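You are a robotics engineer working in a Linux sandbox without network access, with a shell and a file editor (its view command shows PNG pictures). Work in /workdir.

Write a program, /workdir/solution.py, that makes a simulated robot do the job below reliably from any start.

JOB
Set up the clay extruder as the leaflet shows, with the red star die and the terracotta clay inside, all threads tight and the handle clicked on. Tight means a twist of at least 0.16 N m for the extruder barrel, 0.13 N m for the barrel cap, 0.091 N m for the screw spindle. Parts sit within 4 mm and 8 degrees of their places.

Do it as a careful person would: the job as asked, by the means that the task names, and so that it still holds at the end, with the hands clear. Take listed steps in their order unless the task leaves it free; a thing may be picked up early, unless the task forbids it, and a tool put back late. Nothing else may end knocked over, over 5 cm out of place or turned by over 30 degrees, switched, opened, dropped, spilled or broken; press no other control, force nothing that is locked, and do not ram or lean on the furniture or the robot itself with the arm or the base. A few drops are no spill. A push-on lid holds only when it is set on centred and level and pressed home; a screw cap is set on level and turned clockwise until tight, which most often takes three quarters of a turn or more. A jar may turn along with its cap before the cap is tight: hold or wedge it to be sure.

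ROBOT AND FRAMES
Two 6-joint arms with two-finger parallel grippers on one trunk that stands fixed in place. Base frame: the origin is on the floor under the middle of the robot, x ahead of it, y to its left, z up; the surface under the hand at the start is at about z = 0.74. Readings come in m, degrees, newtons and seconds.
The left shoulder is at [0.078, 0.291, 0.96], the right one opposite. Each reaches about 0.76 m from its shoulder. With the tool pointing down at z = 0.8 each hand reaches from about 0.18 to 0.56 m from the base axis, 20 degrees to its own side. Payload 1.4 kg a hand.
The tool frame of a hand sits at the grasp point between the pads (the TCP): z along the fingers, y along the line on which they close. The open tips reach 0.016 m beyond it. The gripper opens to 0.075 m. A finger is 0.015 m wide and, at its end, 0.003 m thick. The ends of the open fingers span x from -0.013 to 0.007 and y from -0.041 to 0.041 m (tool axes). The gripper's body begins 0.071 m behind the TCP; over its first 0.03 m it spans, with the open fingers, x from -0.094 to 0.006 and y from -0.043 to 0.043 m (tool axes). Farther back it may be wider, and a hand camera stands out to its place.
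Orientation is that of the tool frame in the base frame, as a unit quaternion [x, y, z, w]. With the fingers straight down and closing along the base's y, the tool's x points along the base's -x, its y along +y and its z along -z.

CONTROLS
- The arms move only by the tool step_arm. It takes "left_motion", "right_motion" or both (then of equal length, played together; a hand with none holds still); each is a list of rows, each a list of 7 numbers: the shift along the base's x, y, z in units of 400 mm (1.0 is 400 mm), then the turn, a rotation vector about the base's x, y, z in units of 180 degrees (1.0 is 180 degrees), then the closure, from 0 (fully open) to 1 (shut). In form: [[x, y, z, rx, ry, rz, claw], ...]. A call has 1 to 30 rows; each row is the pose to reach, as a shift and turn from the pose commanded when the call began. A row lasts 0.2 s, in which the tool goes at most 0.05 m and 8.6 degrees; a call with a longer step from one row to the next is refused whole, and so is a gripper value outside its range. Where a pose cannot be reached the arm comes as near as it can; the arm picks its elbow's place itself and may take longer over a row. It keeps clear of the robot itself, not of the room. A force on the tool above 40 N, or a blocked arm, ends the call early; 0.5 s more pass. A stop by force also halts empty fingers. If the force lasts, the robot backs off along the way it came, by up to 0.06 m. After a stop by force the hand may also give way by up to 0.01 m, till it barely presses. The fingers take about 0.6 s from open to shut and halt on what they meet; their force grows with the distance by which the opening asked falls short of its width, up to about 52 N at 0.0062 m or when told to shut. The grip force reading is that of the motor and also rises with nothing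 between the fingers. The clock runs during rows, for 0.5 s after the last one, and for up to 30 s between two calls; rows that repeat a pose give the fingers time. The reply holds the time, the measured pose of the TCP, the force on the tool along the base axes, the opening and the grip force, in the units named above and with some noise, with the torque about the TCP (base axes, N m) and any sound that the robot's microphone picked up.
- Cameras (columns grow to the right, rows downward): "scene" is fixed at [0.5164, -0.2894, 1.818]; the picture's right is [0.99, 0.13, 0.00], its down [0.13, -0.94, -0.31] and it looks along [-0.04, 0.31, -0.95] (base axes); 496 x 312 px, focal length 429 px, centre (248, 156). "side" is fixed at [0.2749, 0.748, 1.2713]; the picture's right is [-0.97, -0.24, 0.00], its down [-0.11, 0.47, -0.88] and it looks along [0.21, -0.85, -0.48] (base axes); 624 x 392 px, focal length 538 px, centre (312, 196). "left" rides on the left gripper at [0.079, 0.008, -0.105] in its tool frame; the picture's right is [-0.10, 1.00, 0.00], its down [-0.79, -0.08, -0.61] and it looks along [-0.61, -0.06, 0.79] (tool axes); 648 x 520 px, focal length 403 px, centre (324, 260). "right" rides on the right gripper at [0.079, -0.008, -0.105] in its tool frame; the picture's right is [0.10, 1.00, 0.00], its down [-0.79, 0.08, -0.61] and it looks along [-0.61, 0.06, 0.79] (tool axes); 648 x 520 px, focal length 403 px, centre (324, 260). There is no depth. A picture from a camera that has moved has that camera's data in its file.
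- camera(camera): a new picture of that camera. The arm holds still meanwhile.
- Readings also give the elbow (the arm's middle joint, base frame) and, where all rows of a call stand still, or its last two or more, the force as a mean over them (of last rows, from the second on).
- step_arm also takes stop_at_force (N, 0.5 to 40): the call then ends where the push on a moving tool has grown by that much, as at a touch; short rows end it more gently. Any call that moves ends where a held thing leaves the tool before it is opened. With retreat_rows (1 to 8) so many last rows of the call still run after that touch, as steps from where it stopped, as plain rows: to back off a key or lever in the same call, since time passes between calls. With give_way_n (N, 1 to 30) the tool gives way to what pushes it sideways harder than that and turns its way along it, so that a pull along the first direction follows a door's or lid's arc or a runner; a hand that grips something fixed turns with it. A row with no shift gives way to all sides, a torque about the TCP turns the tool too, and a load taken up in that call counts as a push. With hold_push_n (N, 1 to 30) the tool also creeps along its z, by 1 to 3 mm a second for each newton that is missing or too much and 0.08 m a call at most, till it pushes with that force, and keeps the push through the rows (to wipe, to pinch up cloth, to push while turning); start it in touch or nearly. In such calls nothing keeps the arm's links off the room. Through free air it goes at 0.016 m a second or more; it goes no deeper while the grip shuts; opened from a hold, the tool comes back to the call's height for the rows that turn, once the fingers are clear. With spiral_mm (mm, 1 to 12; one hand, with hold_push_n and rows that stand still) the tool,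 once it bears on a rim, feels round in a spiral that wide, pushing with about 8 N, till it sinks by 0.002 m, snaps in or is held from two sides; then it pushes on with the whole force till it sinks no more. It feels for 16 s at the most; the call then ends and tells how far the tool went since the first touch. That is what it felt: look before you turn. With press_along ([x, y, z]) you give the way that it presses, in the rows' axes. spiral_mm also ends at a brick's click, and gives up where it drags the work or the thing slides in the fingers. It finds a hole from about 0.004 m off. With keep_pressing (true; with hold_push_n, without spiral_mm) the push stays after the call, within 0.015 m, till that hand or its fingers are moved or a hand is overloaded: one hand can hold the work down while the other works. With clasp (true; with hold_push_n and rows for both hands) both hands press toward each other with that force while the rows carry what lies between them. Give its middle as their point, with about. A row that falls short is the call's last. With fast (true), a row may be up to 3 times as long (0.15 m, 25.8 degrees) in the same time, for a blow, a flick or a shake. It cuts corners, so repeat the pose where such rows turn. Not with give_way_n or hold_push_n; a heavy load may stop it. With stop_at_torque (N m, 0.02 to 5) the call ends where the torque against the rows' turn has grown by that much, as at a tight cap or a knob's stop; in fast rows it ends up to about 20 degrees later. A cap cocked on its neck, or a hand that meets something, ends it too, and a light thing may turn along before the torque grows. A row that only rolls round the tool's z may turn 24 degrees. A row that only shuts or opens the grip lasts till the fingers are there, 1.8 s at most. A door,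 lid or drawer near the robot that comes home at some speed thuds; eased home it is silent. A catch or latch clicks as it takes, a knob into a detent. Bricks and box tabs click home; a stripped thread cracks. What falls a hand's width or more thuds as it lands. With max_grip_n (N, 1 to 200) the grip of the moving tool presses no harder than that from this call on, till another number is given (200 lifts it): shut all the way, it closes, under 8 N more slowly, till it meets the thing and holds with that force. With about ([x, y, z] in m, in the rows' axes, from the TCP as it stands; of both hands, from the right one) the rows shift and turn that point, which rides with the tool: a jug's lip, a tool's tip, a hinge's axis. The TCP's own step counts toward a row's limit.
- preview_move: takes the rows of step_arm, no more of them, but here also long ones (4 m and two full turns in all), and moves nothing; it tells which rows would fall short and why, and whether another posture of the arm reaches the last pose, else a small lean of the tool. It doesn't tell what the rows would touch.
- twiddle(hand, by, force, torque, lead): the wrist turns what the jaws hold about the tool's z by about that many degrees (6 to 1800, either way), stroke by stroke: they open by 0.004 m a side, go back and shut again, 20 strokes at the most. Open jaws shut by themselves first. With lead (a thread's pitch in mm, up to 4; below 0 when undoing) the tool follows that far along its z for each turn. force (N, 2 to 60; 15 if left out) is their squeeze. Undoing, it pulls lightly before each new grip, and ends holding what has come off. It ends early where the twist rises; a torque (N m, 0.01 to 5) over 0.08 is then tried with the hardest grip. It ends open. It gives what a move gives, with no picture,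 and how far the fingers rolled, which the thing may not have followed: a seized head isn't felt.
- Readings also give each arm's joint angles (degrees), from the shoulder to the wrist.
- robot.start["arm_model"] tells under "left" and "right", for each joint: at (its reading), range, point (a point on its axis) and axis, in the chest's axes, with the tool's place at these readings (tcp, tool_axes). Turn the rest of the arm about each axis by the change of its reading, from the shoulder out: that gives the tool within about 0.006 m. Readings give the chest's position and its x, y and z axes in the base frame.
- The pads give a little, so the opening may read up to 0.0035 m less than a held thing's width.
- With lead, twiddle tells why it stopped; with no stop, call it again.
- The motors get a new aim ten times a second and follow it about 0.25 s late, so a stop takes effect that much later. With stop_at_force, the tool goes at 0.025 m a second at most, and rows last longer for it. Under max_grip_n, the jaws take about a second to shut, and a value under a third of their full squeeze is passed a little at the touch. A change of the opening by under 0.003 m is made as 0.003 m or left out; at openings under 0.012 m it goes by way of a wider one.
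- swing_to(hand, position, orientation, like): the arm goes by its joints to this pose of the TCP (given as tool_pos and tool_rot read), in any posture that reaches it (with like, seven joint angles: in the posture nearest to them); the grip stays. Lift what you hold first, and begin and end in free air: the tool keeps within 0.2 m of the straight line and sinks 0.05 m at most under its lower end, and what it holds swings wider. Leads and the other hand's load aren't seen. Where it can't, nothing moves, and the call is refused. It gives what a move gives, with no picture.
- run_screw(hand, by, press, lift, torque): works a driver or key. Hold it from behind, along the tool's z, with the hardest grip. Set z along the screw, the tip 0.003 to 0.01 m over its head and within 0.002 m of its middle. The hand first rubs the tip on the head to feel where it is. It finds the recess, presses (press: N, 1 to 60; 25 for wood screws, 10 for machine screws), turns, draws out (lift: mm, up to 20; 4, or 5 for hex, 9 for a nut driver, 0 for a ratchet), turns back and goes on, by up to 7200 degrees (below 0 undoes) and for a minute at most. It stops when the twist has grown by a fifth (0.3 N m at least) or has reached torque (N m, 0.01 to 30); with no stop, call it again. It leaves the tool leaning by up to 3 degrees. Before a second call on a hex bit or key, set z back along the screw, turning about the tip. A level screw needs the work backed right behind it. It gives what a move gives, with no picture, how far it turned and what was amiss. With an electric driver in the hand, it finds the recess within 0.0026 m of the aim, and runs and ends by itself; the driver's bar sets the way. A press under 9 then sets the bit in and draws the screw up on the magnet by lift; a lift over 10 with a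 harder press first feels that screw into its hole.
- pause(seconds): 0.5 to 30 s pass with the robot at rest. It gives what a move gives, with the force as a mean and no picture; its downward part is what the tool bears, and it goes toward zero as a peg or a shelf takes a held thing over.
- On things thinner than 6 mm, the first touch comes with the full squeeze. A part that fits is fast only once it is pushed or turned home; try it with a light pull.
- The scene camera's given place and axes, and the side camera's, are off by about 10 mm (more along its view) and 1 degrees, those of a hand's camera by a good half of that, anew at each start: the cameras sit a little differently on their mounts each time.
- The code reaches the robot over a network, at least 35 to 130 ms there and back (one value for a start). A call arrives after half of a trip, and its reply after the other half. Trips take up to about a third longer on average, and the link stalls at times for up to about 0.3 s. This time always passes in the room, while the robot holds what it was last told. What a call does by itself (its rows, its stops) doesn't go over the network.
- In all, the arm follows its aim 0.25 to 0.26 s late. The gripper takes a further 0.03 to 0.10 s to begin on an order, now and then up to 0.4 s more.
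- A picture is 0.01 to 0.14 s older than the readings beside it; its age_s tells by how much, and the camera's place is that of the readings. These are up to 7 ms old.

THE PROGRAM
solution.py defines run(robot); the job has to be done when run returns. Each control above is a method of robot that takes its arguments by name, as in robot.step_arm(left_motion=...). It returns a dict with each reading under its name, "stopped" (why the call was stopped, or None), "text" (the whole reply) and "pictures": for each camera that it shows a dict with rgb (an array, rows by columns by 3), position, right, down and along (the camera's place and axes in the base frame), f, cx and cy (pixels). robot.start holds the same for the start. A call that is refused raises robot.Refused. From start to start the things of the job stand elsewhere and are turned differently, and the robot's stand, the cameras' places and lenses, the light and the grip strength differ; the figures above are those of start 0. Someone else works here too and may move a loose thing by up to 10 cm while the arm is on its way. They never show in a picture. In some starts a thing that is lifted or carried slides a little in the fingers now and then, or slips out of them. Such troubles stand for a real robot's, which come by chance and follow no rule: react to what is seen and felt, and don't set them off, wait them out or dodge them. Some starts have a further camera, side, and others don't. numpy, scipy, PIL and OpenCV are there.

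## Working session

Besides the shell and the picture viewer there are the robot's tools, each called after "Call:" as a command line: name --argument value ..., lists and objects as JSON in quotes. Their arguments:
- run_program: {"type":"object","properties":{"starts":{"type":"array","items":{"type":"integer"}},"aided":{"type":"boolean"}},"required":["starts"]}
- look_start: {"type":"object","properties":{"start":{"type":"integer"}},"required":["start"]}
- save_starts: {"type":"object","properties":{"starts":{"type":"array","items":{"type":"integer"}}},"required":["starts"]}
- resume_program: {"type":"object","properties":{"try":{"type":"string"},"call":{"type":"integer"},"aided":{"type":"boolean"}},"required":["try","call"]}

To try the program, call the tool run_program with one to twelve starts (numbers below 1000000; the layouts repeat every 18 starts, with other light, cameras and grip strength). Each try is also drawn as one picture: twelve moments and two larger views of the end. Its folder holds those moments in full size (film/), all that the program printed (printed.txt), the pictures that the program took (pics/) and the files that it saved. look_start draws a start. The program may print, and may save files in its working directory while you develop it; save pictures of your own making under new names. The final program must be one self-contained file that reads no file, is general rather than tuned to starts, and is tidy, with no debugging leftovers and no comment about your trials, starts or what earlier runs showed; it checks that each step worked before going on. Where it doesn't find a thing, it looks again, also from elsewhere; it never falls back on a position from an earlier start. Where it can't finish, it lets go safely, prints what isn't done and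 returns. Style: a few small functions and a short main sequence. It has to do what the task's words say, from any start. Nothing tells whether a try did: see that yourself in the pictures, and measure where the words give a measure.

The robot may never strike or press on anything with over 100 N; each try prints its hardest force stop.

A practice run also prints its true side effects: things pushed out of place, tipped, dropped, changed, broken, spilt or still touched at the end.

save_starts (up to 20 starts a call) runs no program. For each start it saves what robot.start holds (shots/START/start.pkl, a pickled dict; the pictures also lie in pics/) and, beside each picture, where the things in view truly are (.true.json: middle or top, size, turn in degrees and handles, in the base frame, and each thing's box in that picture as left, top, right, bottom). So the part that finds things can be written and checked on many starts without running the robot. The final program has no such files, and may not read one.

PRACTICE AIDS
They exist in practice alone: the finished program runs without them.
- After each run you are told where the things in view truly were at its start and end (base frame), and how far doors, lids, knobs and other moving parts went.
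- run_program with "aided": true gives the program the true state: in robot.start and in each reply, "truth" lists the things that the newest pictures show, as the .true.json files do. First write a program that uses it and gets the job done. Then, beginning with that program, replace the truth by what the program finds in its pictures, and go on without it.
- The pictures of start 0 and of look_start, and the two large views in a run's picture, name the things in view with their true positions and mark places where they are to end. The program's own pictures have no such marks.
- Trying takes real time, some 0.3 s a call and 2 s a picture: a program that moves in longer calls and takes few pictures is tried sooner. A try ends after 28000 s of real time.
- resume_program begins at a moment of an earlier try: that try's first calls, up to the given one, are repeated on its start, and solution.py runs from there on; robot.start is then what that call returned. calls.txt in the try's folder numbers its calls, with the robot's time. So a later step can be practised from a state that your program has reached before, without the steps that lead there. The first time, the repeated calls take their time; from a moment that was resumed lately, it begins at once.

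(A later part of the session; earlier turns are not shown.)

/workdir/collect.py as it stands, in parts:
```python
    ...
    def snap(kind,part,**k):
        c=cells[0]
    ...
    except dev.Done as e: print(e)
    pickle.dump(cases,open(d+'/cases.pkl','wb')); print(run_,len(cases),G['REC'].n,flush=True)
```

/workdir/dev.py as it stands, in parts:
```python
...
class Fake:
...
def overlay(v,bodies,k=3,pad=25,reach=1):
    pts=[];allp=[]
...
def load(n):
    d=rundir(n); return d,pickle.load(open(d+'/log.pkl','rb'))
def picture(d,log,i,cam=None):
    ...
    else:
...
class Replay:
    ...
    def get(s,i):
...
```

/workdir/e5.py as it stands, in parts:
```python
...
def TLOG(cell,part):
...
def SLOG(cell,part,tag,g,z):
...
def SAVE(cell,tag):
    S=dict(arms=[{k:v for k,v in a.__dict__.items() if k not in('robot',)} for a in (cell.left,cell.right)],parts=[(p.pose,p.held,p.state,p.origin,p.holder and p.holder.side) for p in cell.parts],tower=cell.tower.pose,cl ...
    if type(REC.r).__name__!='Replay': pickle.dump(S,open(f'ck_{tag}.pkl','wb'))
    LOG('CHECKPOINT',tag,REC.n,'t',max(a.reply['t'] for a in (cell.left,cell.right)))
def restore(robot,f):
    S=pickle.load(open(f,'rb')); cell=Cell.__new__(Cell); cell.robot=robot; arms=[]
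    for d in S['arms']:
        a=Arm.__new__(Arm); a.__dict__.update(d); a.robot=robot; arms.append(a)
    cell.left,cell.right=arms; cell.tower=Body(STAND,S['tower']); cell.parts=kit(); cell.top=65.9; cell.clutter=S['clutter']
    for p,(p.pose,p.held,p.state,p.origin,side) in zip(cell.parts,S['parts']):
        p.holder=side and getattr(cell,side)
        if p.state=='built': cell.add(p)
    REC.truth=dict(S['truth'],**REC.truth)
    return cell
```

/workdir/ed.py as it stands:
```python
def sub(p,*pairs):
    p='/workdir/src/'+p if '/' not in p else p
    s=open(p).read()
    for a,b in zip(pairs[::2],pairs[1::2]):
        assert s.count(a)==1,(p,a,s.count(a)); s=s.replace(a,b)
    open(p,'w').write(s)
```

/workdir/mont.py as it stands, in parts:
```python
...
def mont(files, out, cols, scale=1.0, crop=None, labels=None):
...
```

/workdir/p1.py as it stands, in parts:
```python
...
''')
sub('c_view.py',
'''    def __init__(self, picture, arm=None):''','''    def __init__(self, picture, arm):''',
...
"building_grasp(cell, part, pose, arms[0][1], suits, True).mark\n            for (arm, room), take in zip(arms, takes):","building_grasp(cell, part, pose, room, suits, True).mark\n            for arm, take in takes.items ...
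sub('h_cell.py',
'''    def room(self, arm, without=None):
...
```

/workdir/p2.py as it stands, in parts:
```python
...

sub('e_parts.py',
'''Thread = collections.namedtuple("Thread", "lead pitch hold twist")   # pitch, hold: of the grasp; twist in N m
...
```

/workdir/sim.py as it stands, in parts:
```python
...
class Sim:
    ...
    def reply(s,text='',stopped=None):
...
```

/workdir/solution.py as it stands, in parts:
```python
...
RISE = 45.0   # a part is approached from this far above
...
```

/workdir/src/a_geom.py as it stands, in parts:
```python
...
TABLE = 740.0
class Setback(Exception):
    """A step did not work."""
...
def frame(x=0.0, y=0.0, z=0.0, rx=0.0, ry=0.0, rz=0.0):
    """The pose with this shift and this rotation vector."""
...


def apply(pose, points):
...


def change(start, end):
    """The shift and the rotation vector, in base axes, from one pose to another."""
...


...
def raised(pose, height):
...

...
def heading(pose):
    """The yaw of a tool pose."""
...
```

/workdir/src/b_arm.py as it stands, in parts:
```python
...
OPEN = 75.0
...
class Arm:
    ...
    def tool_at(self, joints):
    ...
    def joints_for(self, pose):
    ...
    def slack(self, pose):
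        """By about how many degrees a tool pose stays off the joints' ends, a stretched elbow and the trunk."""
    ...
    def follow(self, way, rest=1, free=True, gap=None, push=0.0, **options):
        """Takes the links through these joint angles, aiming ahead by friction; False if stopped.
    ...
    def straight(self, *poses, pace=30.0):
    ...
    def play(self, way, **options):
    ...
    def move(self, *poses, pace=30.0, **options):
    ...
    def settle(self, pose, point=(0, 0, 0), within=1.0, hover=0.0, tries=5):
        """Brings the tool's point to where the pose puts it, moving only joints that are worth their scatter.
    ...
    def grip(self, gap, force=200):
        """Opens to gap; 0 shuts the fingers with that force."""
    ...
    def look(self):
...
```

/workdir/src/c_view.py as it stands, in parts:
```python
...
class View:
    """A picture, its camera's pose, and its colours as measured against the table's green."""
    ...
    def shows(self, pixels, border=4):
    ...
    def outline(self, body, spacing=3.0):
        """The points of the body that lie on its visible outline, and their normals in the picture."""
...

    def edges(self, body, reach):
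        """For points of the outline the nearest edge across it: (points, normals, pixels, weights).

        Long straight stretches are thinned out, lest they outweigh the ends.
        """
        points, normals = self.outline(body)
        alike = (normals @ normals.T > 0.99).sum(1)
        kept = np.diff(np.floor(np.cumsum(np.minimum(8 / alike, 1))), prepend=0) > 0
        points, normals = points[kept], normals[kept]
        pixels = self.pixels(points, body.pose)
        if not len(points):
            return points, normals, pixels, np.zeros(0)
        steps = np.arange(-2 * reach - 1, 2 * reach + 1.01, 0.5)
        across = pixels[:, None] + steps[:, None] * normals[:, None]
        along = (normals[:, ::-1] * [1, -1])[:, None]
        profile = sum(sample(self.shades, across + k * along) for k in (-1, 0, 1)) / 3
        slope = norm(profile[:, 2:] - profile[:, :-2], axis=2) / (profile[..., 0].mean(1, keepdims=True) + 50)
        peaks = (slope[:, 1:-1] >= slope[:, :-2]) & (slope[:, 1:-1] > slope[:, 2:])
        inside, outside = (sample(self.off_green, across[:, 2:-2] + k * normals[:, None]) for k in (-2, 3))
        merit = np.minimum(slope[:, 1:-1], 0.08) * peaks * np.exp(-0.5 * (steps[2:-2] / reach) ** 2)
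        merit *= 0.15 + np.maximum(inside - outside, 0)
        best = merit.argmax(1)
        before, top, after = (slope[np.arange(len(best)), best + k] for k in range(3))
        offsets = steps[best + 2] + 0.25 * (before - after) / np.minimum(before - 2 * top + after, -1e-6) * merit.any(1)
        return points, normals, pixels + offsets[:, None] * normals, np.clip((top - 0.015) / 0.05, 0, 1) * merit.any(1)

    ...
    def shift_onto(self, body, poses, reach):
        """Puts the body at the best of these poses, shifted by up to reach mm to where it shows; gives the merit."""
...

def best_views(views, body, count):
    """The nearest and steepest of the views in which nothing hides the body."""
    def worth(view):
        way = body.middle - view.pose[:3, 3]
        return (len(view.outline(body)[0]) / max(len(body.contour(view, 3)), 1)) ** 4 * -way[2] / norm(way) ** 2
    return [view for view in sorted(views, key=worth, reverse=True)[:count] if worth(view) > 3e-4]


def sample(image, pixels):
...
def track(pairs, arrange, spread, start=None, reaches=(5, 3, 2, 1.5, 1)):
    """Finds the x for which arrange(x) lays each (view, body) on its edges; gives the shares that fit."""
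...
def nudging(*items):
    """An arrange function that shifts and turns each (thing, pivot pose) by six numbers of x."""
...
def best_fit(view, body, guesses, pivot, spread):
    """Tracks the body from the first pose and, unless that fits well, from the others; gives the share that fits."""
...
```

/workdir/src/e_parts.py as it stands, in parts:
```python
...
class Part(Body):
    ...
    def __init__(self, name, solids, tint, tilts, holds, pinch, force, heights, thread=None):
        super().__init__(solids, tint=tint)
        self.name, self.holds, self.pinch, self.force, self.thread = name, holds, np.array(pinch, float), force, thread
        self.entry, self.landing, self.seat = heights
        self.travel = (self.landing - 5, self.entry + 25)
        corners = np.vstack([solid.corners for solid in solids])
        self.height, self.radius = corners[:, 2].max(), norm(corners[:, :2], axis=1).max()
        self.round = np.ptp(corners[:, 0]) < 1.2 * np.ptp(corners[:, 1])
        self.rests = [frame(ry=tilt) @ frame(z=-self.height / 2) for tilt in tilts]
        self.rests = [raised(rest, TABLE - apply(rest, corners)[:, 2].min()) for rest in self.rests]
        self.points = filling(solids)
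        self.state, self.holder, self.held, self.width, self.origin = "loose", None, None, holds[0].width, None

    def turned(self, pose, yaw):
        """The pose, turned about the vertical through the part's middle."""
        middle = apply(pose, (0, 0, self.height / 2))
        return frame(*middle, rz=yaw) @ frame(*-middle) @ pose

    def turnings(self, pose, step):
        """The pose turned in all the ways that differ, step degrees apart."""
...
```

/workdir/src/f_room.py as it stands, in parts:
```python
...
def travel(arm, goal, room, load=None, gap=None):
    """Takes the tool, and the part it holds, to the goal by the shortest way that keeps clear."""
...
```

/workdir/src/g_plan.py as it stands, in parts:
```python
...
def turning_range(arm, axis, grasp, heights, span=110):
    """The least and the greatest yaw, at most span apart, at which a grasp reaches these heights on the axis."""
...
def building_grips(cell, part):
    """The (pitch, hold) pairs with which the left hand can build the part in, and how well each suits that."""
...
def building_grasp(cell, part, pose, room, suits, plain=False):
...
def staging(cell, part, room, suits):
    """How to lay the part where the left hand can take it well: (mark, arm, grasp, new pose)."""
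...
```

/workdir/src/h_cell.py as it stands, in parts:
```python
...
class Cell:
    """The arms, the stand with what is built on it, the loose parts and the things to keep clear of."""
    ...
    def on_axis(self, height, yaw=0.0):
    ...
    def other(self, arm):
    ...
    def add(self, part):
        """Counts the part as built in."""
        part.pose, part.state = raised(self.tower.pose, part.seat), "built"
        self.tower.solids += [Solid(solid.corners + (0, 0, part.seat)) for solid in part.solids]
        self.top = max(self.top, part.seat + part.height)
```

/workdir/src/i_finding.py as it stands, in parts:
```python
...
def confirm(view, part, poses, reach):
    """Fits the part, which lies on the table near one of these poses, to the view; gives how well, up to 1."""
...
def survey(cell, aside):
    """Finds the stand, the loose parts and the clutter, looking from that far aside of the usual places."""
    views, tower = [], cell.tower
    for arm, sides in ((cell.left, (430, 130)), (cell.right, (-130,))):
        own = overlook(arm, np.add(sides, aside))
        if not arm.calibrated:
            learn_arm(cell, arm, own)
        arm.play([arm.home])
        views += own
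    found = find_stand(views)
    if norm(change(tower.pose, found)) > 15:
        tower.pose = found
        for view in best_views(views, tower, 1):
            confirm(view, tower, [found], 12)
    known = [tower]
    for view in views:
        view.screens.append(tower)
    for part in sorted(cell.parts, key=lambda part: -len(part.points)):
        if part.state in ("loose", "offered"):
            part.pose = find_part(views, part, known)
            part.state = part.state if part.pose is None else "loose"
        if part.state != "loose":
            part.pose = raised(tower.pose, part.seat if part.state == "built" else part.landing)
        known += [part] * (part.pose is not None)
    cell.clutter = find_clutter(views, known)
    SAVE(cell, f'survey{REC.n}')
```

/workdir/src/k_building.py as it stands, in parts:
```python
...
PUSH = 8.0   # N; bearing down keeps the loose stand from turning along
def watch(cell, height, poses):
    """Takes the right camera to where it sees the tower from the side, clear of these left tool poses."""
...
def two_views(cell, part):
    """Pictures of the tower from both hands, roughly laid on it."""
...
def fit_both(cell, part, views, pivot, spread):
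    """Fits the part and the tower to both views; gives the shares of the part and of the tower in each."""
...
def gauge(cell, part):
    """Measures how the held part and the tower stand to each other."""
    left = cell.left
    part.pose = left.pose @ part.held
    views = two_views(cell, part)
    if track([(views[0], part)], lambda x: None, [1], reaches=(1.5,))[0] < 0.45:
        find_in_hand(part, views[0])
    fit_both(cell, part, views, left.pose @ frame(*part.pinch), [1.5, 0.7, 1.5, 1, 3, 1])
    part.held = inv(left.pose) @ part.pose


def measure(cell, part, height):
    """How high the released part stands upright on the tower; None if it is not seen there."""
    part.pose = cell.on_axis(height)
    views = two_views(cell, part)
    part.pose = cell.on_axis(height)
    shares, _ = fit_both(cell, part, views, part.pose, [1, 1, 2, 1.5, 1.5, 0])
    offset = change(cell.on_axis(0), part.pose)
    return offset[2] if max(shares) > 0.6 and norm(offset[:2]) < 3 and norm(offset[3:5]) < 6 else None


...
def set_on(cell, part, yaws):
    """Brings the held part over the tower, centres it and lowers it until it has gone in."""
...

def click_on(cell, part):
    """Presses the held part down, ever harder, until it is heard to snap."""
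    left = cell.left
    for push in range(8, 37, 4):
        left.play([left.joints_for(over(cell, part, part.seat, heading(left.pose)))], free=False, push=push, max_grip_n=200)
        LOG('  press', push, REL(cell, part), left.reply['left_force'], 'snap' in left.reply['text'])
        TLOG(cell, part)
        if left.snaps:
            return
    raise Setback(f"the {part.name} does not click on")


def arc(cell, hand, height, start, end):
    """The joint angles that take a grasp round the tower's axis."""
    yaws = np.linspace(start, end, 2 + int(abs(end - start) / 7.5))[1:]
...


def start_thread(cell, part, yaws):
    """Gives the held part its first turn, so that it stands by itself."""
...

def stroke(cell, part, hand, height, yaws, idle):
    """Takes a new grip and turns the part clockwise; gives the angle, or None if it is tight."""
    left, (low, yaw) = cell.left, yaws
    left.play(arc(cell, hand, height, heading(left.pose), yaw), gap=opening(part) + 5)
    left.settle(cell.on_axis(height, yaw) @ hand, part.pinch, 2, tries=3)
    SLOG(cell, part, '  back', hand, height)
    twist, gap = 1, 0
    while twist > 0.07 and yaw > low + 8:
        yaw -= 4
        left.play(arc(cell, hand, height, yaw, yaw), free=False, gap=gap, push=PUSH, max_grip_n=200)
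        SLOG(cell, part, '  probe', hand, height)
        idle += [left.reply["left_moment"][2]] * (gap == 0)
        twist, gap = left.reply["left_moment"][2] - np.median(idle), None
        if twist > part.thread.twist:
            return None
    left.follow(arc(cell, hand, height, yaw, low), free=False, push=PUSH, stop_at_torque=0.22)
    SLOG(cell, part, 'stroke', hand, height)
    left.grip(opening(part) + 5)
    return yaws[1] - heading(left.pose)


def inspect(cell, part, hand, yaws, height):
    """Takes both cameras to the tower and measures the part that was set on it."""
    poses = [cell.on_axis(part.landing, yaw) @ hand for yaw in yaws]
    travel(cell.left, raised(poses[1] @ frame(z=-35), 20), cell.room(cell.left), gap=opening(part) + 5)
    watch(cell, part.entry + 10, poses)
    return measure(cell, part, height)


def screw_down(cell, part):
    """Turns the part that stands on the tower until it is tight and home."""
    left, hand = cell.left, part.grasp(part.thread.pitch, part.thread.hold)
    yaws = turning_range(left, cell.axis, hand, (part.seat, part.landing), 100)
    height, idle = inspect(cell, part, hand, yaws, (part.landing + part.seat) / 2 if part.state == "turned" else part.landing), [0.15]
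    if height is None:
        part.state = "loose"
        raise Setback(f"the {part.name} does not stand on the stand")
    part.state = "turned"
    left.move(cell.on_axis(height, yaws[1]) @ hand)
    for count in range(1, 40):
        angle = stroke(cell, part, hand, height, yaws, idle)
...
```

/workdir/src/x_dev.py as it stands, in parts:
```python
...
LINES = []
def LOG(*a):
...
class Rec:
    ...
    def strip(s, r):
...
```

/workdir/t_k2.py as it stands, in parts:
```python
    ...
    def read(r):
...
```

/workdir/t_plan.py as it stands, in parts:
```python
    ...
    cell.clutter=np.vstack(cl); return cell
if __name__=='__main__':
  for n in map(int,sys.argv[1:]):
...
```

```bash
cd /workdir && cat > src/j_handling.py <<'E'
# ---------------------------------------------------------------- taking and laying down

def park(cell, arm):
    if norm(arm.joints - arm.home) > 8:
        travel(arm, arm.tool_at(arm.home), cell.room(arm))


def find_in_hand(part, view):
    """Fits the held part to the picture, wherever between the fingers it has slid; False if that fails."""
    arm = part.holder
    if arm.gap < part.width - 6:
        raise Setback(f"the {part.name} is not in the hand")
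    pivot = arm.pose @ frame(*part.pinch)
    guesses = [pivot @ frame(ry=turn) @ inv(pivot) @ arm.pose @ part.held @ frame(z=-slide)
               for slide, turn in [(0, 0), (6, 0), (-6, 0), (0, 10), (0, -10), (11, 0), (0, 22), (0, -22)]]
    seen = best_fit(view, part, guesses, pivot, [2.5, 0.7, 2.5, 1, 5, 1]) > 0.4
    part.pose = part.pose if seen else guesses[0]
    part.held = inv(arm.pose) @ part.pose
    return seen


def find_below(arm, part):
    """Looks at the part on the table from close by."""
    if confirm(arm.look(), part, part.turnings(part.pose, 10), 30) < 0.4:
        raise Setback(f"the {part.name} is not where it was")
    TLOG(None, part)


def pick(cell, arm, part, grasp):
    """Takes the part and lifts it; False if it lies too far from where the grasp was planned."""
    LOG('PICK', part.name, arm.side, round(grasp.mark, 2), grasp.pitch, grasp.hold, round(grasp.gap), 't', arm.reply['t'])
    park(cell, cell.other(arm))
    planned, hand = part.pose, part.grasp(grasp.pitch, grasp.hold)
    travel(arm, raised(grasp.pose @ hand, RISE), cell.room(arm), gap=grasp.gap)
    find_below(arm, part)
    goal = part.pose @ inv(planned) @ grasp.pose @ hand
    LOG('  pregrasp', change(planned, part.pose).round(1))
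    if norm(change(grasp.pose @ hand, goal)) > 12 or arm.slack(goal) < 0:
        return False
    arm.move(raised(goal, 14))
    arm.settle(raised(goal, 12), part.pinch, 2.5, tries=2)
    arm.move(goal)
    arm.settle(goal, part.pinch, 1.5, tries=4)
    LOG('  miss', change(goal, arm.pose).round(1))
    arm.grip(0, part.force)
    LOG('  gap', round(arm.gap, 1))
    if abs(arm.gap - grasp.hold.width + 1.5) > 4:
        raise Setback(f"the fingers missed the {part.name}")
    part.holder, part.width, part.origin = arm, grasp.hold.width, goal @ inv(hand)
    part.held = frame(*(inv(arm.pose) @ goal)[:3, 3] * [1, 0, 1]) @ inv(hand)
    arm.move(raised(goal, RISE))
    find_in_hand(part, arm.look())
    TLOG(cell, part)
    return True


def let_go(arm, part):
    """Opens the fingers and draws them back."""
    arm.grip(part.opening)
    part.holder = None
    arm.move(arm.pose @ frame(z=-20), raised(arm.pose @ frame(z=-35), 20))


def lay_down(cell, part, pose):
    arm = part.holder
    travel(arm, raised(pose @ inv(part.held), RISE), cell.room(arm, part), part)
    find_in_hand(part, arm.look())
    goal = pose @ inv(part.held)
    arm.move(raised(goal, 10))
    arm.move(raised(goal, -1), free=False, pace=6)
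    arm.play([arm.joints], free=False, push=1.5)
    LOG('  laid', change(goal, arm.pose).round(1), arm.reply[arm.side + '_force'])
    arm.grip(part.width + 17)
    part.pose, part.holder, part.state = pose, None, "loose"
    arm.move(raised(arm.pose, RISE))


def fetch(cell, part):
    """Gets the part into the left hand, held fit for building, and gives the pitch; may lay it elsewhere first."""
    suits, room = building_grips(cell, part), cell.room(without=part)
    for moves in range(6):
        grasp = building_grasp(cell, part, part.pose, room, suits)
        if grasp.mark < 0.5 - 0.15 * moves or not grasp.mark:
            mark, arm, take, pose = staging(cell, part, room, suits)
            if mark > 1.5 * grasp.mark:
                if pick(cell, arm, part, take):
                    lay_down(cell, part, pose)
                    find_below(arm, part)
                continue
        if not grasp.mark:
            break
        if pick(cell, cell.left, part, grasp):
            return grasp.pitch
    raise Setback(f"there is no way to take the {part.name}")


E
cat > p3.py <<'E'
from ed import sub
sub('e_parts.py','''        self.travel = (self.landing - 5, self.entry + 25)
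''','''        self.travel, self.opening = (self.landing - 5, self.entry + 25), holds[0].width + 22
''','''self.width, self.origin = "loose", None, None, holds[0].width, None
''','''self.width, self.origin = "loose", None, None, holds[0].width, None
        self.yaw = 0.0
''')
sub('h_cell.py','''        part.pose, part.state = raised(self.tower.pose, part.seat), "built"
''','''        part.pose, part.state = self.on_axis(part.seat, part.yaw), "built"
''')
sub('i_finding.py','''raised(tower.pose, part.seat if part.state == "built" else part.landing)''','''cell.on_axis(part.seat if part.state == "built" else part.landing, part.yaw)''')
s=open('/workdir/src/k_building.py').read()
s=s[:s.index('def click_on')]+s[s.index('def arc('):s.index('def stroke(')]+'''def stroke(cell, part, hand, height, yaws, idle):
    """Takes a new grip and turns the part clockwise, in short steps once it resists; True if it is tight.

    idle gathers the moments that the joints' friction shows while the thread runs freely.
    """
    left, (low, yaw) = cell.left, yaws
    left.play(arc(cell, hand, height, heading(left.pose), yaw), gap=part.opening)
    left.settle(cell.on_axis(height, yaw) @ hand, part.pinch, 2, tries=3)
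    SLOG(cell, part, '  back', hand, height)
    step, gap, surplus = 4, 0, 0
    while yaw > low + 2 and surplus < 0.35:
        start, yaw = yaw, max(yaw - step, low)
        left.play(arc(cell, hand, height, start, yaw), free=False, gap=gap, push=PUSH, max_grip_n=200)
        SLOG(cell, part, '  probe', hand, height)
        moment, gap = left.reply["left_moment"][2], None
        idle += [moment] * (moment < 0.25)
        twist = moment - np.median(idle)
        surplus += max(twist - part.thread.twist, 0)
        step = 3 if twist > 0.06 else 16 if height < part.seat + 2.2 else 48
    LOG('stroke', round(surplus, 2), round(np.median(idle), 2))
    left.grip(part.opening)
    return surplus >= 0.35


def inspect(cell, part, hand, yaws, height):
    """Takes both cameras to the tower and measures the part that was set on it."""
    poses = [cell.on_axis(part.landing, yaw) @ hand for yaw in yaws]
    travel(cell.left, raised(poses[1] @ frame(z=-35), 20), cell.room(cell.left), gap=part.opening)
    watch(cell, part.entry + 10, poses)
    return measure(cell, part, height)


def misplaced(part):
    part.state = "loose"
    return Setback(f"the {part.name} is not in its place")


def screw_down(cell, part):
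    """Turns the part that stands on the tower until it is tight and home."""
    left, hand = cell.left, part.grasp(part.thread.pitch, part.thread.hold)
    yaws, idle = turning_range(left, cell.axis, hand, (part.seat, part.landing), 100), [0.15]
    height = inspect(cell, part, hand, yaws, (part.landing + part.seat) / 2 if part.state == "turned" else part.landing)
    if height is None:
        raise misplaced(part)
    part.state = "turned"
    left.move(cell.on_axis(height, yaws[1]) @ hand)
    for count in range(1, 40):
        if stroke(cell, part, hand, height, yaws, idle):
            let_go(left, part)
            if (measure(cell, part, height) or math.inf) > part.seat + 2:
                raise Setback(f"the {part.name} binds before it is home")
            return
        height = max(part.seat, height - np.ptp(yaws) / 360 * part.thread.lead)
        if count % 4 == 0:
            height = measure(cell, part, height) or height
    raise Setback(f"the {part.name} does not get tight")


def click_on(cell, part):
    """Presses the part that rests on the tower down, ever harder, until it is heard to snap."""
    left, hand = cell.left, part.grasp(part.pitch)
    height = inspect(cell, part, hand, [part.yaw] * 2, part.landing)
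    if height is None:
        raise misplaced(part)
    if not left.snaps:
        left.move(cell.on_axis(height, part.yaw) @ hand)
        left.settle(cell.on_axis(height, part.yaw) @ hand, part.pinch, 1.5, tries=4)
        left.grip(0)
        for push in range(8, 37, 4):
            left.play([left.joints_for(cell.on_axis(part.seat, part.yaw) @ hand)], free=False, push=push)
            SLOG(cell, part, f'  press {push}', hand, part.seat)
            if left.snaps:
                break
        let_go(left, part)
        height = measure(cell, part, part.seat) or math.inf
    if not left.snaps or height > part.seat + 2.5:
        raise Setback(f"the {part.name} is not clicked on")


def check_seat(cell, part):
    """Makes sure that a part that is only laid in lies in its place; clay and piston sink out of sight."""
    sinks = part.seat + part.height < cell.top
    height = inspect(cell, part, part.grasp(part.pitch), [part.yaw] * 2, part.landing if sinks else part.seat)
    if height is not None if sinks else height is None or abs(height - part.seat) > 2.5:
        raise misplaced(part)


def build_in(cell, part):
    if part.state == "loose":
        if part.pose is None:
            raise Setback(f"the {part.name} is not to be seen")
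        part.pitch = fetch(cell, part)
        yaws = turning_range(cell.left, cell.axis, part.grasp(part.pitch), part.travel, 70 if part.thread else 0)
        part.yaw, cell.left.snaps = yaws[1], 0
        SAVE(cell, part.name + '_held')
        set_on(cell, part, yaws)
        part.state = "set on"
        if part.thread:
            start_thread(cell, part, yaws)
        let_go(cell.left, part)
    (screw_down if part.thread else click_on if part.name == "handle" else check_seat)(cell, part)
    cell.add(part)
    SAVE(cell, part.name)


'''
open('/workdir/src/k_building.py','w').write(s)
sub('e_parts.py',"        self.yaw = 0.0\n","        self.pitch, self.yaw = 0.0, 0.0\n")
sub('k_building.py','''    if track([(views[0], part)], lambda x: None, [1], reaches=(1.5,))[0] < 0.45:
        find_in_hand(part, views[0])
''','''    if track([(views[0], part)], lambda x: None, [1], reaches=(1.5,))[0] < 0.45 and not find_in_hand(part, views[0]):
        raise Setback(f"the {part.name} is not to be made out in the hand")
''',
'''    part.pose = cell.on_axis(height)
    views = two_views(cell, part)
    part.pose = cell.on_axis(height)
    shares, _ = fit_both(cell, part, views, part.pose, [1, 1, 2, 1.5, 1.5, 0])
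    offset = change(cell.on_axis(0), part.pose)
''','''    part.pose = cell.on_axis(height, part.yaw)
    views = two_views(cell, part)
    part.pose = cell.on_axis(height, part.yaw)
    shares, _ = fit_both(cell, part, views, part.pose, [1, 1, 2, 1.5, 1.5, 0 if part.round else 6])
    offset = change(cell.on_axis(0, part.yaw), part.pose)
    part.yaw += offset[5]
''')
E
python3 p3.py; cat > src/l_main.py <<'E'
# ---------------------------------------------------------------- the job

def withdraw(cell):
    """Empties the hands and parks the arms. A part that is still held is laid back where it was taken."""
    for part in cell.parts:
        arm = part.holder
        if arm and part.state in ("loose", "offered"):
            arm.follow(arm.straight(raised(arm.pose, 30)))
            if arm.gap > part.width - 6:
                lay_down(cell, part, part.origin)
        part.holder = None
    for arm in (cell.right, cell.left):
        if arm.gap < OPEN - 3:
            arm.grip(min(OPEN, arm.gap + 17))
            arm.follow(arm.straight(arm.pose @ frame(z=-15), raised(arm.pose @ frame(z=-25), 25)))
        if cell.tower.pose is None:
            arm.play([arm.home])
        else:
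            park(cell, arm)


def build_with_retries(cell, part):
    """Builds the part in. After a setback it looks at the whole table again, each time from other places."""
    for attempt in range(8):
        try:
            if attempt or cell.tower.pose is None:
                withdraw(cell)
                survey(cell, (0, -60, 60)[attempt % 3])
            build_in(cell, part)
            return True
        except (Setback, cell.robot.Refused) as trouble:
            print("Setback:", trouble)
            LOG('SETBACK', trouble)
    return False


def finish(cell):
    for _ in range(3):
        try:
            return withdraw(cell)
        except (Setback, cell.robot.Refused) as trouble:
            print("Setback:", trouble)
            LOG('SETBACK', trouble)


def job(robot):
    cell = Cell(robot)
    done = all(build_with_retries(cell, part) for part in cell.parts)
    finish(cell)
    undone = [part.name for part in cell.parts if part.state != "built"]
    print("The extruder is set up." if done else "Not built in: " + ", ".join(undone))


E
python3 - <<'E'
from ed import sub
sub('/workdir/e5.py',"p.origin,p.holder and p.holder.side) for p in cell.parts],","p.origin,p.holder and p.holder.side) for p in cell.parts],more=[(p.width,p.pitch,p.yaw) for p in cell.parts],",
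"    for p,(p.pose,p.held","    for p,(p.width,p.pitch,p.yaw) in zip(cell.parts,S.get('more',())): pass\n    for p,(p.pose,p.held",
"def restore(robot,f):\n    S=pickle.load(open(f,'rb'));","def restore(robot,f):\n    S=pickle.load(open(f,'rb')) if isinstance(f,str) else f;",
"a.__dict__.update(d); a.robot=robot;","a.green=np.float32([.3,.2,4.4]); a.__dict__.update(d); a.robot=robot;",
"cell.clutter=S['clutter']","cell.clutter=S.get('clutter',np.zeros((0,3)))")
E
cat > t_b.py <<'E'
"""find_below on the recorded cases"""
from dev import *
import time
exec(open('e5.py').read())
class R: truth={}; n=0
REC=R(); LOUD=False
def cases(kind,runs='027'):
    for d in sorted(glob.glob(f'runs/{runs}*')):
        if not os.path.exists(d+'/cases.pkl'): continue
        log=pickle.load(open(d+'/log.pkl','rb'))
        for c in pickle.load(open(d+'/cases.pkl','rb')):
            if c['kind']==kind:
                REC.truth={}; cell=restore(Fake(None),c); yield d,log,c,cell,[p for p in cell.parts if p.name==c['name']][0]
if __name__=='__main__':
  for d,log,c,cell,p in cases('below'):
    if p.name not in sys.argv[1:]: continue
    a=getattr(cell,c['side']); pic=picture(d,log,c['n']); a.look=lambda:View(pic,a); p0=p.pose; LINES.clear(); t0=time.time()
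    try: find_below(a,p); ok='ok '
    except Setback: ok='BAD'
    print(d[-3:],c['n'],c['side'][0],ok,[l.split(p.name)[1].strip() for l in LINES if 'TRUTH' not in l],change(p0,p.pose)[[0,1,2,5]].round(1),f'{time.time()-t0:.1f}s')
E
OMP_NUM_THREADS=1 python3 t_b.py spindle barrel
```

```text
Traceback (most recent call last):
  File "/workdir/t_b.py", line 17, in <module>
    a=getattr(cell,c['side']); pic=picture(d,log,c['n']); a.look=lambda:View(pic,a); p0=p.pose; LINES.clear(); t0=time.time()
                                   ~~~~~~~^^^^^^^^^^^^^^
  File "/workdir/dev.py", line 24, in picture
    P=log[i][2]['pictures']; cam=cam or list(P)[0]
                                        ~~~~~~~^^^
IndexError: list index out of range
```

```bash
cd /workdir && sed -i "s/pic=picture(d,log,c\['n'\]);/pic=picture(d,log,c['n']+1);/" t_b.py && OMP_NUM_THREADS=1 python3 t_b.py spindle barrel
```

```text
[0] confirm barrel 0.49 0.72 [594. 240. 759.]Traceback (most recent call last):
  File "/workdir/t_b.py", line 18, in <module>
    try: find_below(a,p); ok='ok '
         ~~~~~~~~~~^^^^^
  File "/workdir/src/j_handling.py", line 26, in find_below
    TLOG(None, part)
    ^^^^
NameError: name 'TLOG' is not defined. Did you mean: 'LOG'?
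```

```bash
cd /workdir && sed -i "s/^from dev import \*/exec(open('dev.py').read())/" t_b.py && OMP_NUM_THREADS=1 python3 t_b.py spindle barrel
```

```text
108 86 l ok  ['0.49 0.72 [594. 240. 759.]'] [-2.3 -4.4 -0.9 -0.3] 0.4s
108 101 l ok  ['0.72 0.9 [341. 280. 758.]'] [ 2.1 -0.8 -1.2 -0.8] 0.4s
108 103 l ok  ['0.78 0.81 [338. 281. 757.]'] [-3.6  1.8 -1.   0.2] 0.4s
108 480 r ok  ['0.62 0.42 [ 425. -186.  747.]'] [-1.8  4.  -5.4  1.3] 0.4s
108 498 r ok  ['0.59 0.63 [333. -81. 756.]'] [-6.9 -1.8  2.9  0.8] 0.4s
108 500 r ok  ['0.53 0.67 [334. -81. 756.]'] [ 0.9 -0.1 -0.5  0.7] 0.4s
108 513 r ok  ['0.59 0.72 [305.  -6. 757.]'] [ 5.2 -5.9  3.5  0.3] 0.4s
108 515 r ok  ['0.57 0.69 [306.  -6. 756.]'] [ 0.9 -0.6 -0.6  0. ] 0.4s
108 531 r ok  ['0.53 0.65 [ 340. -121.  756.]'] [ 0.  -1.1  2.8  0.1] 0.4s
108 533 r ok  ['0.53 0.52 [ 342. -119.  751.]'] [ 1.9  2.7 -4.6 -1.1] 0.4s
108 547 r ok  ['0.58 0.52 [304.   4. 748.]'] [ 4.3  3.7 -4.8 -0.2] 0.4s
108 549 r ok  ['0.61 0.49 [308.   5. 743.]'] [ 3.1  2.1 -5.8 -0.3] 0.4s
108 567 r ok  ['0.54 0.66 [ 337. -126.  754.]'] [-2.9 -6.   0.7  0.8] 0.4s
108 569 r ok  ['0.52 0.58 [ 339. -123.  748.]'] [ 2.7  2.3 -5.9  0.3] 0.4s
108 587 r ok  ['0.59 0.62 [301.   4. 752.]'] [ 0.5  3.5 -1.1  0.1] 0.4s
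108 615 l ok  ['0.54 0.64 [300.   1. 753.]'] [ 0.6  1.9 -0.4  1.5] 0.4s
109 86 l ok  ['0.62 0.85 [478. 336. 758.]'] [ 2.4 -1.1 -0.6  0.1] 0.4s
109 123 l ok  ['0.62 0.67 [422. 285. 758.]'] [3.3 0.5 0.6 0.4] 0.3s
109 138 l ok  ['0.51 0.62 [391. 145. 758.]'] [ 12.7 -18.1  -1.3  -4. ] 0.4s
109 141 l ok  ['0.74 0.88 [390. 146. 758.]'] [-0.8  0.2 -0.  -0.8] 0.4s
109 380 r ok  ['0.56 0.75 [ 673. -134.  750.]'] [ 2.2 -5.5 -2.6  0.8] 0.4s
109 411 r ok  ['0.59 0.24 [ 656. -141.  751.]'] [-18.6  -9.2  -0.4  -0.1] 0.4s
109 413 r BAD ['0.48 0.29 [ 669. -136.  748.]'] [14.2  4.3 -2.9  1.3] 0.4s
109 438 r ok  ['0.59 0.72 [ 672. -133.  750.]'] [ 4.4 -1.7 -3.2  0.6] 0.4s
109 457 r ok  ['0.75 0.69 [335. -86. 750.]'] [-5.3 -8.7 -3.   3.9] 0.4s
109 459 r ok  ['0.57 0.4 [342. -85. 748.]'] [ 7.   3.1 -1.8 -2.4] 0.4s
109 494 l BAD ['0.36 0.21 [322. -13. 752.]'] [ 45.2 -33.4  -1.1 159.8] 0.4s
109 519 l ok  ['0.59 0.68 [289.   7. 756.]'] [-3.1 -1.9  3.7  0.9] 0.4s
110 88 l ok  ['0.63 0.9 [633. 368. 759.]'] [ 0.9  3.  -0.2 -0.8] 0.4s
110 103 l ok  ['0.76 0.29 [310. 159. 759.]'] [15.8 -1.2 -0.1 -6.7] 0.3s
110 105 l ok  ['0.76 0.67 [310. 157. 758.]'] [-2.3 -1.6 -0.5  3. ] 0.3s
110 471 l ok  ['0.6 0.48 [456. 149. 747.]'] [ 3.3 -1.6 -5.2 -0.1] 0.3s
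111 88 l ok  ['0.57 0.76 [359. 225. 760.]'] [0.1 0.7 1.  0. ] 0.3s
111 104 l ok  ['0.72 0.73 [345. 158. 758.]'] [ 5.5 -2.6 -1.4 -0.9] 0.3s
111 107 l ok  ['0.76 0.91 [342. 154. 759.]'] [-3.5 -4.2  1.4  0.2] 0.3s
111 469 l ok  ['0.58 0.73 [538. 312. 754.]'] [0.8 0.8 1.3 1.1] 0.4s
112 86 l ok  ['0.67 0.82 [564. 215. 757.]'] [-1.2 -0.  -1.5 -0. ] 0.4s
112 103 l ok  ['0.6 0.95 [337. 120. 759.]'] [-3.5 -1.  -0.4  0.7] 0.4s
112 105 l ok  ['0.63 0.77 [335. 122. 761.]'] [-1.8  2.1  2.2 -0. ] 0.3s
113 87 l ok  ['0.73 0.69 [417. 424. 759.]'] [ 2.4  0.   0.3 -0. ] 0.3s
113 117 l ok  ['0.59 0.79 [419. 426. 759.]'] [ 4.3  0.3 -0.6 -0.3] 0.3s
113 131 l ok  ['0.69 0.81 [298. 320. 758.]'] [-1.8 -0.4 -0.8 -0.8] 0.3s
113 158 l ok  ['0.77 0.84 [298. 317. 757.]'] [ 2.  -2.6 -2.6 -0.2] 0.3s
113 383 l ok  ['0.67 0.77 [336.  87. 753.]'] [-0.6 -2.7 -0.4  0.9] 0.3s
```

```bash
cd /workdir && cat > p4.py <<'E'
from ed import sub
sub('c_view.py','''

def best_views(''','''
    def lay_onto(self, body, poses, reach, blur):
        """Puts the body at the pose, shifted along the table by up to reach mm, whose outline runs best along edges."""
        dx, dy = (cv2.Sobel(self.shades, -1, *order) / (self.shades[..., :1] + 50) for order in ((1, 0), (0, 1)))
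        grain = np.dstack([(dx * dx - dy * dy).sum(2), (2 * dx * dy).sum(2)])
        grain = cv2.GaussianBlur(grain / ((dx * dx + dy * dy).sum(2, keepdims=True) + 0.1), (0, 0), blur)
        step = 1.2 * blur * norm(body.middle - self.pose[:3, 3]) / self.focus
        shifts = np.mgrid[-reach:reach:step, -reach:reach:step, :1].reshape(3, -1).T
        fits = []
        for body.pose in poses:
            points, normals = self.thinned_outline(body, 6)
            pixels = self.pixels(apply(body.pose, points) + shifts[:, None])
            doubled = np.c_[normals[:, 0] ** 2 - normals[:, 1] ** 2, 2 * normals.prod(1)]
            merit = ((sample(grain, pixels) * doubled).sum(2) * self.shows(pixels)).sum(1) / max(len(points), 15)
            fits.append((merit.max(), frame(*shifts[merit.argmax()]) @ body.pose))
        merit, body.pose = max(fits, key=lambda fit: fit[0])
        return merit


def best_views(''',
'''    def edges(self, body, reach):
        """For points of the outline the nearest edge across it: (points, normals, pixels, weights).

        Long straight stretches are thinned out, lest they outweigh the ends.
        """
        points, normals = self.outline(body)
        alike = (normals @ normals.T > 0.99).sum(1)
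        kept = np.diff(np.floor(np.cumsum(np.minimum(8 / alike, 1))), prepend=0) > 0
        points, normals = points[kept], normals[kept]
''','''    def thinned_outline(self, body, spacing=3.0):
        """The outline with its long straight stretches thinned out, lest they outweigh the ends."""
        points, normals = self.outline(body, spacing)
        alike = (normals @ normals.T > 0.99).sum(1)
        kept = np.diff(np.floor(np.cumsum(np.minimum(8 / alike, 1))), prepend=0) > 0
        return points[kept], normals[kept]

    def edges(self, body, reach):
        """For points of the outline the nearest edge across it: (points, normals, pixels, weights)."""
        points, normals = self.thinned_outline(body)
''')
sub('e_parts.py','''        self.rests = [frame(ry=tilt) @ frame(z=-self.height / 2) for tilt in tilts]
        self.rests = [raised(rest, TABLE - apply(rest, corners)[:, 2].min()) for rest in self.rests]
''','''        self.rests = [self.grounded(frame(ry=tilt) @ frame(z=-self.height / 2)) for tilt in tilts]
''','''    def turned(self''','''    def grounded(self, pose):
        """The pose, raised or lowered so that the part touches the table."""
        return raised(pose, TABLE - min(apply(pose, solid.corners)[:, 2].min() for solid in self.solids))

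    def turned(self''')
E
python3 p4.py; cat > t_b2.py <<'E'
exec(open('t_b.py').read().split("if __name__")[0])
ims=[]
for d,log,c,cell,p in cases('below'):
    if p.name not in sys.argv[1:]: continue
    a=getattr(cell,c['side']); v=View(picture(d,log,c['n']+1),a); p0=p.grounded(p.pose); t0=time.time(); out=[]
    for mode in 0,1:
        p.pose=p0
        if mode: m=v.lay_onto(p,p.turnings(p0,6),25,4)
        else: m=v.shift_onto(p,p.turnings(p0,10),30)
        s=track([(v,p)],nudging((p,frame(*p.middle))),[4,4,2,0,0,6],reaches=(6,4,2.5,1.5,1))[0]
        out.append(f'{m:.2f} {s:.2f} {change(p0,p.pose)[[0,1,2,5]].round(1)}')
    if s<.62: ims.append(overlay(v,[p],2,25))
    print(d[-3:],c['n'],p.name[:3],' | '.join(out),f'{time.time()-t0:.1f}s')
if ims: mont(ims[:10],'o.png',5)
E
OMP_NUM_THREADS=1 python3 t_b2.py spindle barrel
```

```text
108 86 bar 0.49 0.88 [ 1.2 -4.6 -2.  -0.4] | 0.29 0.88 [ 1.2 -4.6 -2.  -0.4] 1.5s
108 101 bar 0.72 0.90 [ 2.1 -0.8 -1.2 -0.9] | 0.32 0.88 [ 2.1 -0.8 -1.2 -0.8] 1.6s
108 103 bar 0.78 0.79 [-3.6  1.8 -2.2  0.2] | 0.24 0.81 [-3.5  1.8 -2.2  0.2] 1.2s
108 480 spi 0.62 0.54 [-4.3  1.7  0.7 -0.1] | 0.11 0.53 [-4.3  2.5 -1.  -0.3] 1.3s
108 498 spi 0.59 0.66 [-6.  -2.7 -0.4  1.7] | 0.15 0.63 [-7.  -2.   3.3  1. ] 1.2s
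108 500 spi 0.54 0.64 [ 0.9 -0.1  2.2  0.5] | 0.12 0.50 [-13.3   0.   -0.8   0.4] 1.3s
108 513 spi 0.59 0.72 [ 5.2 -5.9  3.5  0.3] | 0.14 0.71 [ 5.3 -5.9  3.3  0.4] 1.1s
108 515 spi 0.57 0.75 [ 1.  -0.3  2.5 -0.2] | 0.15 0.70 [ 1.  -0.6  2.7  0. ] 1.1s
108 531 spi 0.53 0.63 [-0.  -1.1  2.9  0.1] | 0.12 0.62 [ 0.  -1.1  2.8  0.1] 1.1s
108 533 spi 0.53 0.73 [1.  0.2 1.5 0.8] | 0.12 0.76 [ 0.2  0.9  2.  -0.4] 1.2s
108 547 spi 0.58 0.48 [ 3.7  3.3 -3.7 -0.1] | 0.15 0.61 [2.  1.6 0.3 0.2] 1.2s
108 549 spi 0.60 0.56 [-0.3  0.2 -4.2 -0.1] | 0.13 0.81 [-3.8 -2.8  3.3  0.6] 1.2s
108 567 spi 0.54 0.64 [-2.4 -5.7 -0.4  0.8] | 0.12 0.64 [-4.  -4.7  1.2 -0.8] 1.2s
108 569 spi 0.52 0.50 [ 1.6  2.7 -4.  -0.5] | 0.12 0.75 [-1.2  0.1  2.2  0.4] 1.2s
108 587 spi 0.59 0.78 [-1.6  2.5  2.7 -0.2] | 0.15 0.80 [-1.6  2.5  2.7 -0.2] 1.3s
108 615 spi 0.54 0.49 [ 2.   1.2 -2.9  2.6] | 0.16 0.75 [0.1 0.1 3.1 2.6] 1.2s
109 86 bar 0.62 0.83 [ 2.4 -1.1 -1.2  0.1] | 0.29 0.83 [ 2.4 -1.1 -1.2  0.2] 1.3s
109 123 bar 0.62 0.75 [ 2.6  0.7 -0.   0.2] | 0.27 0.75 [ 2.7  0.7 -0.1  0.3] 1.3s
109 138 bar 0.51 0.65 [ 12.9 -18.7  -1.1  -5.1] | 0.28 0.69 [ 12.9 -18.8  -1.   -5.3] 1.1s
109 141 bar 0.74 0.88 [-0.8  0.2 -1.3 -0.8] | 0.26 0.88 [-0.8  0.2 -1.3 -0.7] 1.2s
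109 380 spi 0.56 0.76 [ 1.3 -6.1 -2.7  0.9] | 0.23 0.78 [ 1.7 -5.9 -2.9  0.9] 1.9s
109 411 spi 0.59 0.16 [-20.2 -10.5  -0.    0.3] | 0.10 0.27 [  51.    61.    -0.8 -148.7] 2.0s
109 413 spi 0.45 0.41 [10.5  1.8  1.1  2.3] | 0.25 0.74 [14.6  4.  -0.3  2.4] 1.9s
109 438 spi 0.59 0.73 [ 4.4 -1.7 -3.   0.6] | 0.25 0.69 [ 4.5 -1.6 -3.1  0.6] 1.5s
109 457 spi 0.75 0.73 [-4.6 -8.8 -3.4  4.1] | 0.20 0.24 [ 24.7 -58.1   0.2  66.2] 1.1s
109 459 spi 0.56 0.48 [ 5.6  1.8 -9.  -1.1] | 0.14 0.76 [-3.3  2.3  4.  -2.4] 1.1s
109 494 spi 0.36 0.21 [ 44.6 -34.3  -0.8 158.8] | 0.09 0.59 [ 47.2 -35.    1.3 159.7] 0.9s
109 519 spi 0.59 0.71 [-3.1 -1.8  3.1  0.8] | 0.15 0.57 [-1.8 -1.8  0.4  0.3] 0.9s
110 88 bar 0.63 0.91 [ 0.8  3.   0.4 -0.8] | 0.31 0.89 [ 0.9  3.   0.4 -0.8] 1.2s
110 103 bar 0.76 0.61 [13.7  3.7  3.6 -4.3] | 0.26 0.80 [13.   1.4  1.2 -3.8] 1.3s
110 105 bar 0.76 0.76 [-2.7 -2.3  1.3  3.2] | 0.27 0.76 [-2.7 -2.3  1.3  3.2] 0.8s
110 471 spi 0.60 0.48 [ 2.8 -1.2 -5.3 -0.4] | 0.17 0.72 [-2.3 -0.2  2.8 -0.3] 1.0s
111 88 bar 0.57 0.77 [0.1 0.7 0.8 0. ] | 0.29 0.77 [0.1 0.7 0.8 0. ] 0.7s
111 104 bar 0.72 0.62 [ 4.9 -2.8 -0.7 -0.8] | 0.30 0.83 [ 3.7 -3.3  0.6 -0.8] 0.8s
111 107 bar 0.76 0.87 [-3.4 -4.2 -0.1  0.1] | 0.27 0.87 [-3.4 -4.2 -0.1  0.1] 0.6s
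111 469 spi 0.58 0.68 [1.  0.6 0.9 0.9] | 0.13 0.68 [1.  0.6 1.  0.9] 0.8s
112 86 bar 0.67 0.84 [-1.3 -0.1 -1.9 -0. ] | 0.25 0.59 [-4.8 -4.5  2.  -0.5] 0.9s
112 103 bar 0.60 0.95 [-3.5 -1.  -0.4  0.7] | 0.25 0.95 [-3.5 -0.9 -0.3  0.7] 0.8s
112 105 bar 0.63 0.77 [-1.8  2.1  1.8  0. ] | 0.22 0.77 [-1.8  2.1  1.8  0. ] 0.7s
113 87 bar 0.73 0.69 [ 2.4  0.   0.5 -0. ] | 0.28 0.69 [ 2.4  0.   0.5 -0. ] 0.7s
113 117 bar 0.59 0.79 [ 4.3  0.3 -0.3 -0.3] | 0.28 0.79 [ 4.3  0.2 -0.3 -0.4] 1.0s
113 131 bar 0.69 0.81 [-1.8 -0.5 -0.8 -0.8] | 0.29 0.81 [-1.8 -0.5 -0.8 -0.8] 0.9s
113 158 bar 0.77 0.84 [ 2.  -2.6 -2.2 -0.1] | 0.28 0.82 [ 2.  -2.6 -2.2 -0.2] 0.8s
113 383 spi 0.67 0.60 [-0.8 -2.7 -0.4  0.9] | 0.18 0.67 [-0.7 -2.8 -0.6  0.8] 0.7s
```

```bash
cd /workdir && cat > t_b3.py <<'E'
exec(open('t_b.py').read().split("if __name__")[0])
ims=[]
for d,log,c,cell,p in cases('below'):
    if (d[-3:],c['n']) not in [('108',480),('108',549),('110',471),('113',383),('111',469),('109',438)]: continue
    a=getattr(cell,c['side']); v=View(picture(d,log,c['n']+1),a); p0=p.grounded(p.pose)
    m=v.lay_onto(p,p.turnings(p0,6),25,4)
    s=track([(v,p)],nudging((p,frame(*p.middle))),[4,4,2,0,0,6],reaches=(6,4,2.5,1.5,1))[0]
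    ims.append(overlay(v,[p],4,12))
mont(ims,'o.png',6,.85)
E
OMP_NUM_THREADS=1 python3 t_b3.py
```

```text
(no output)
```

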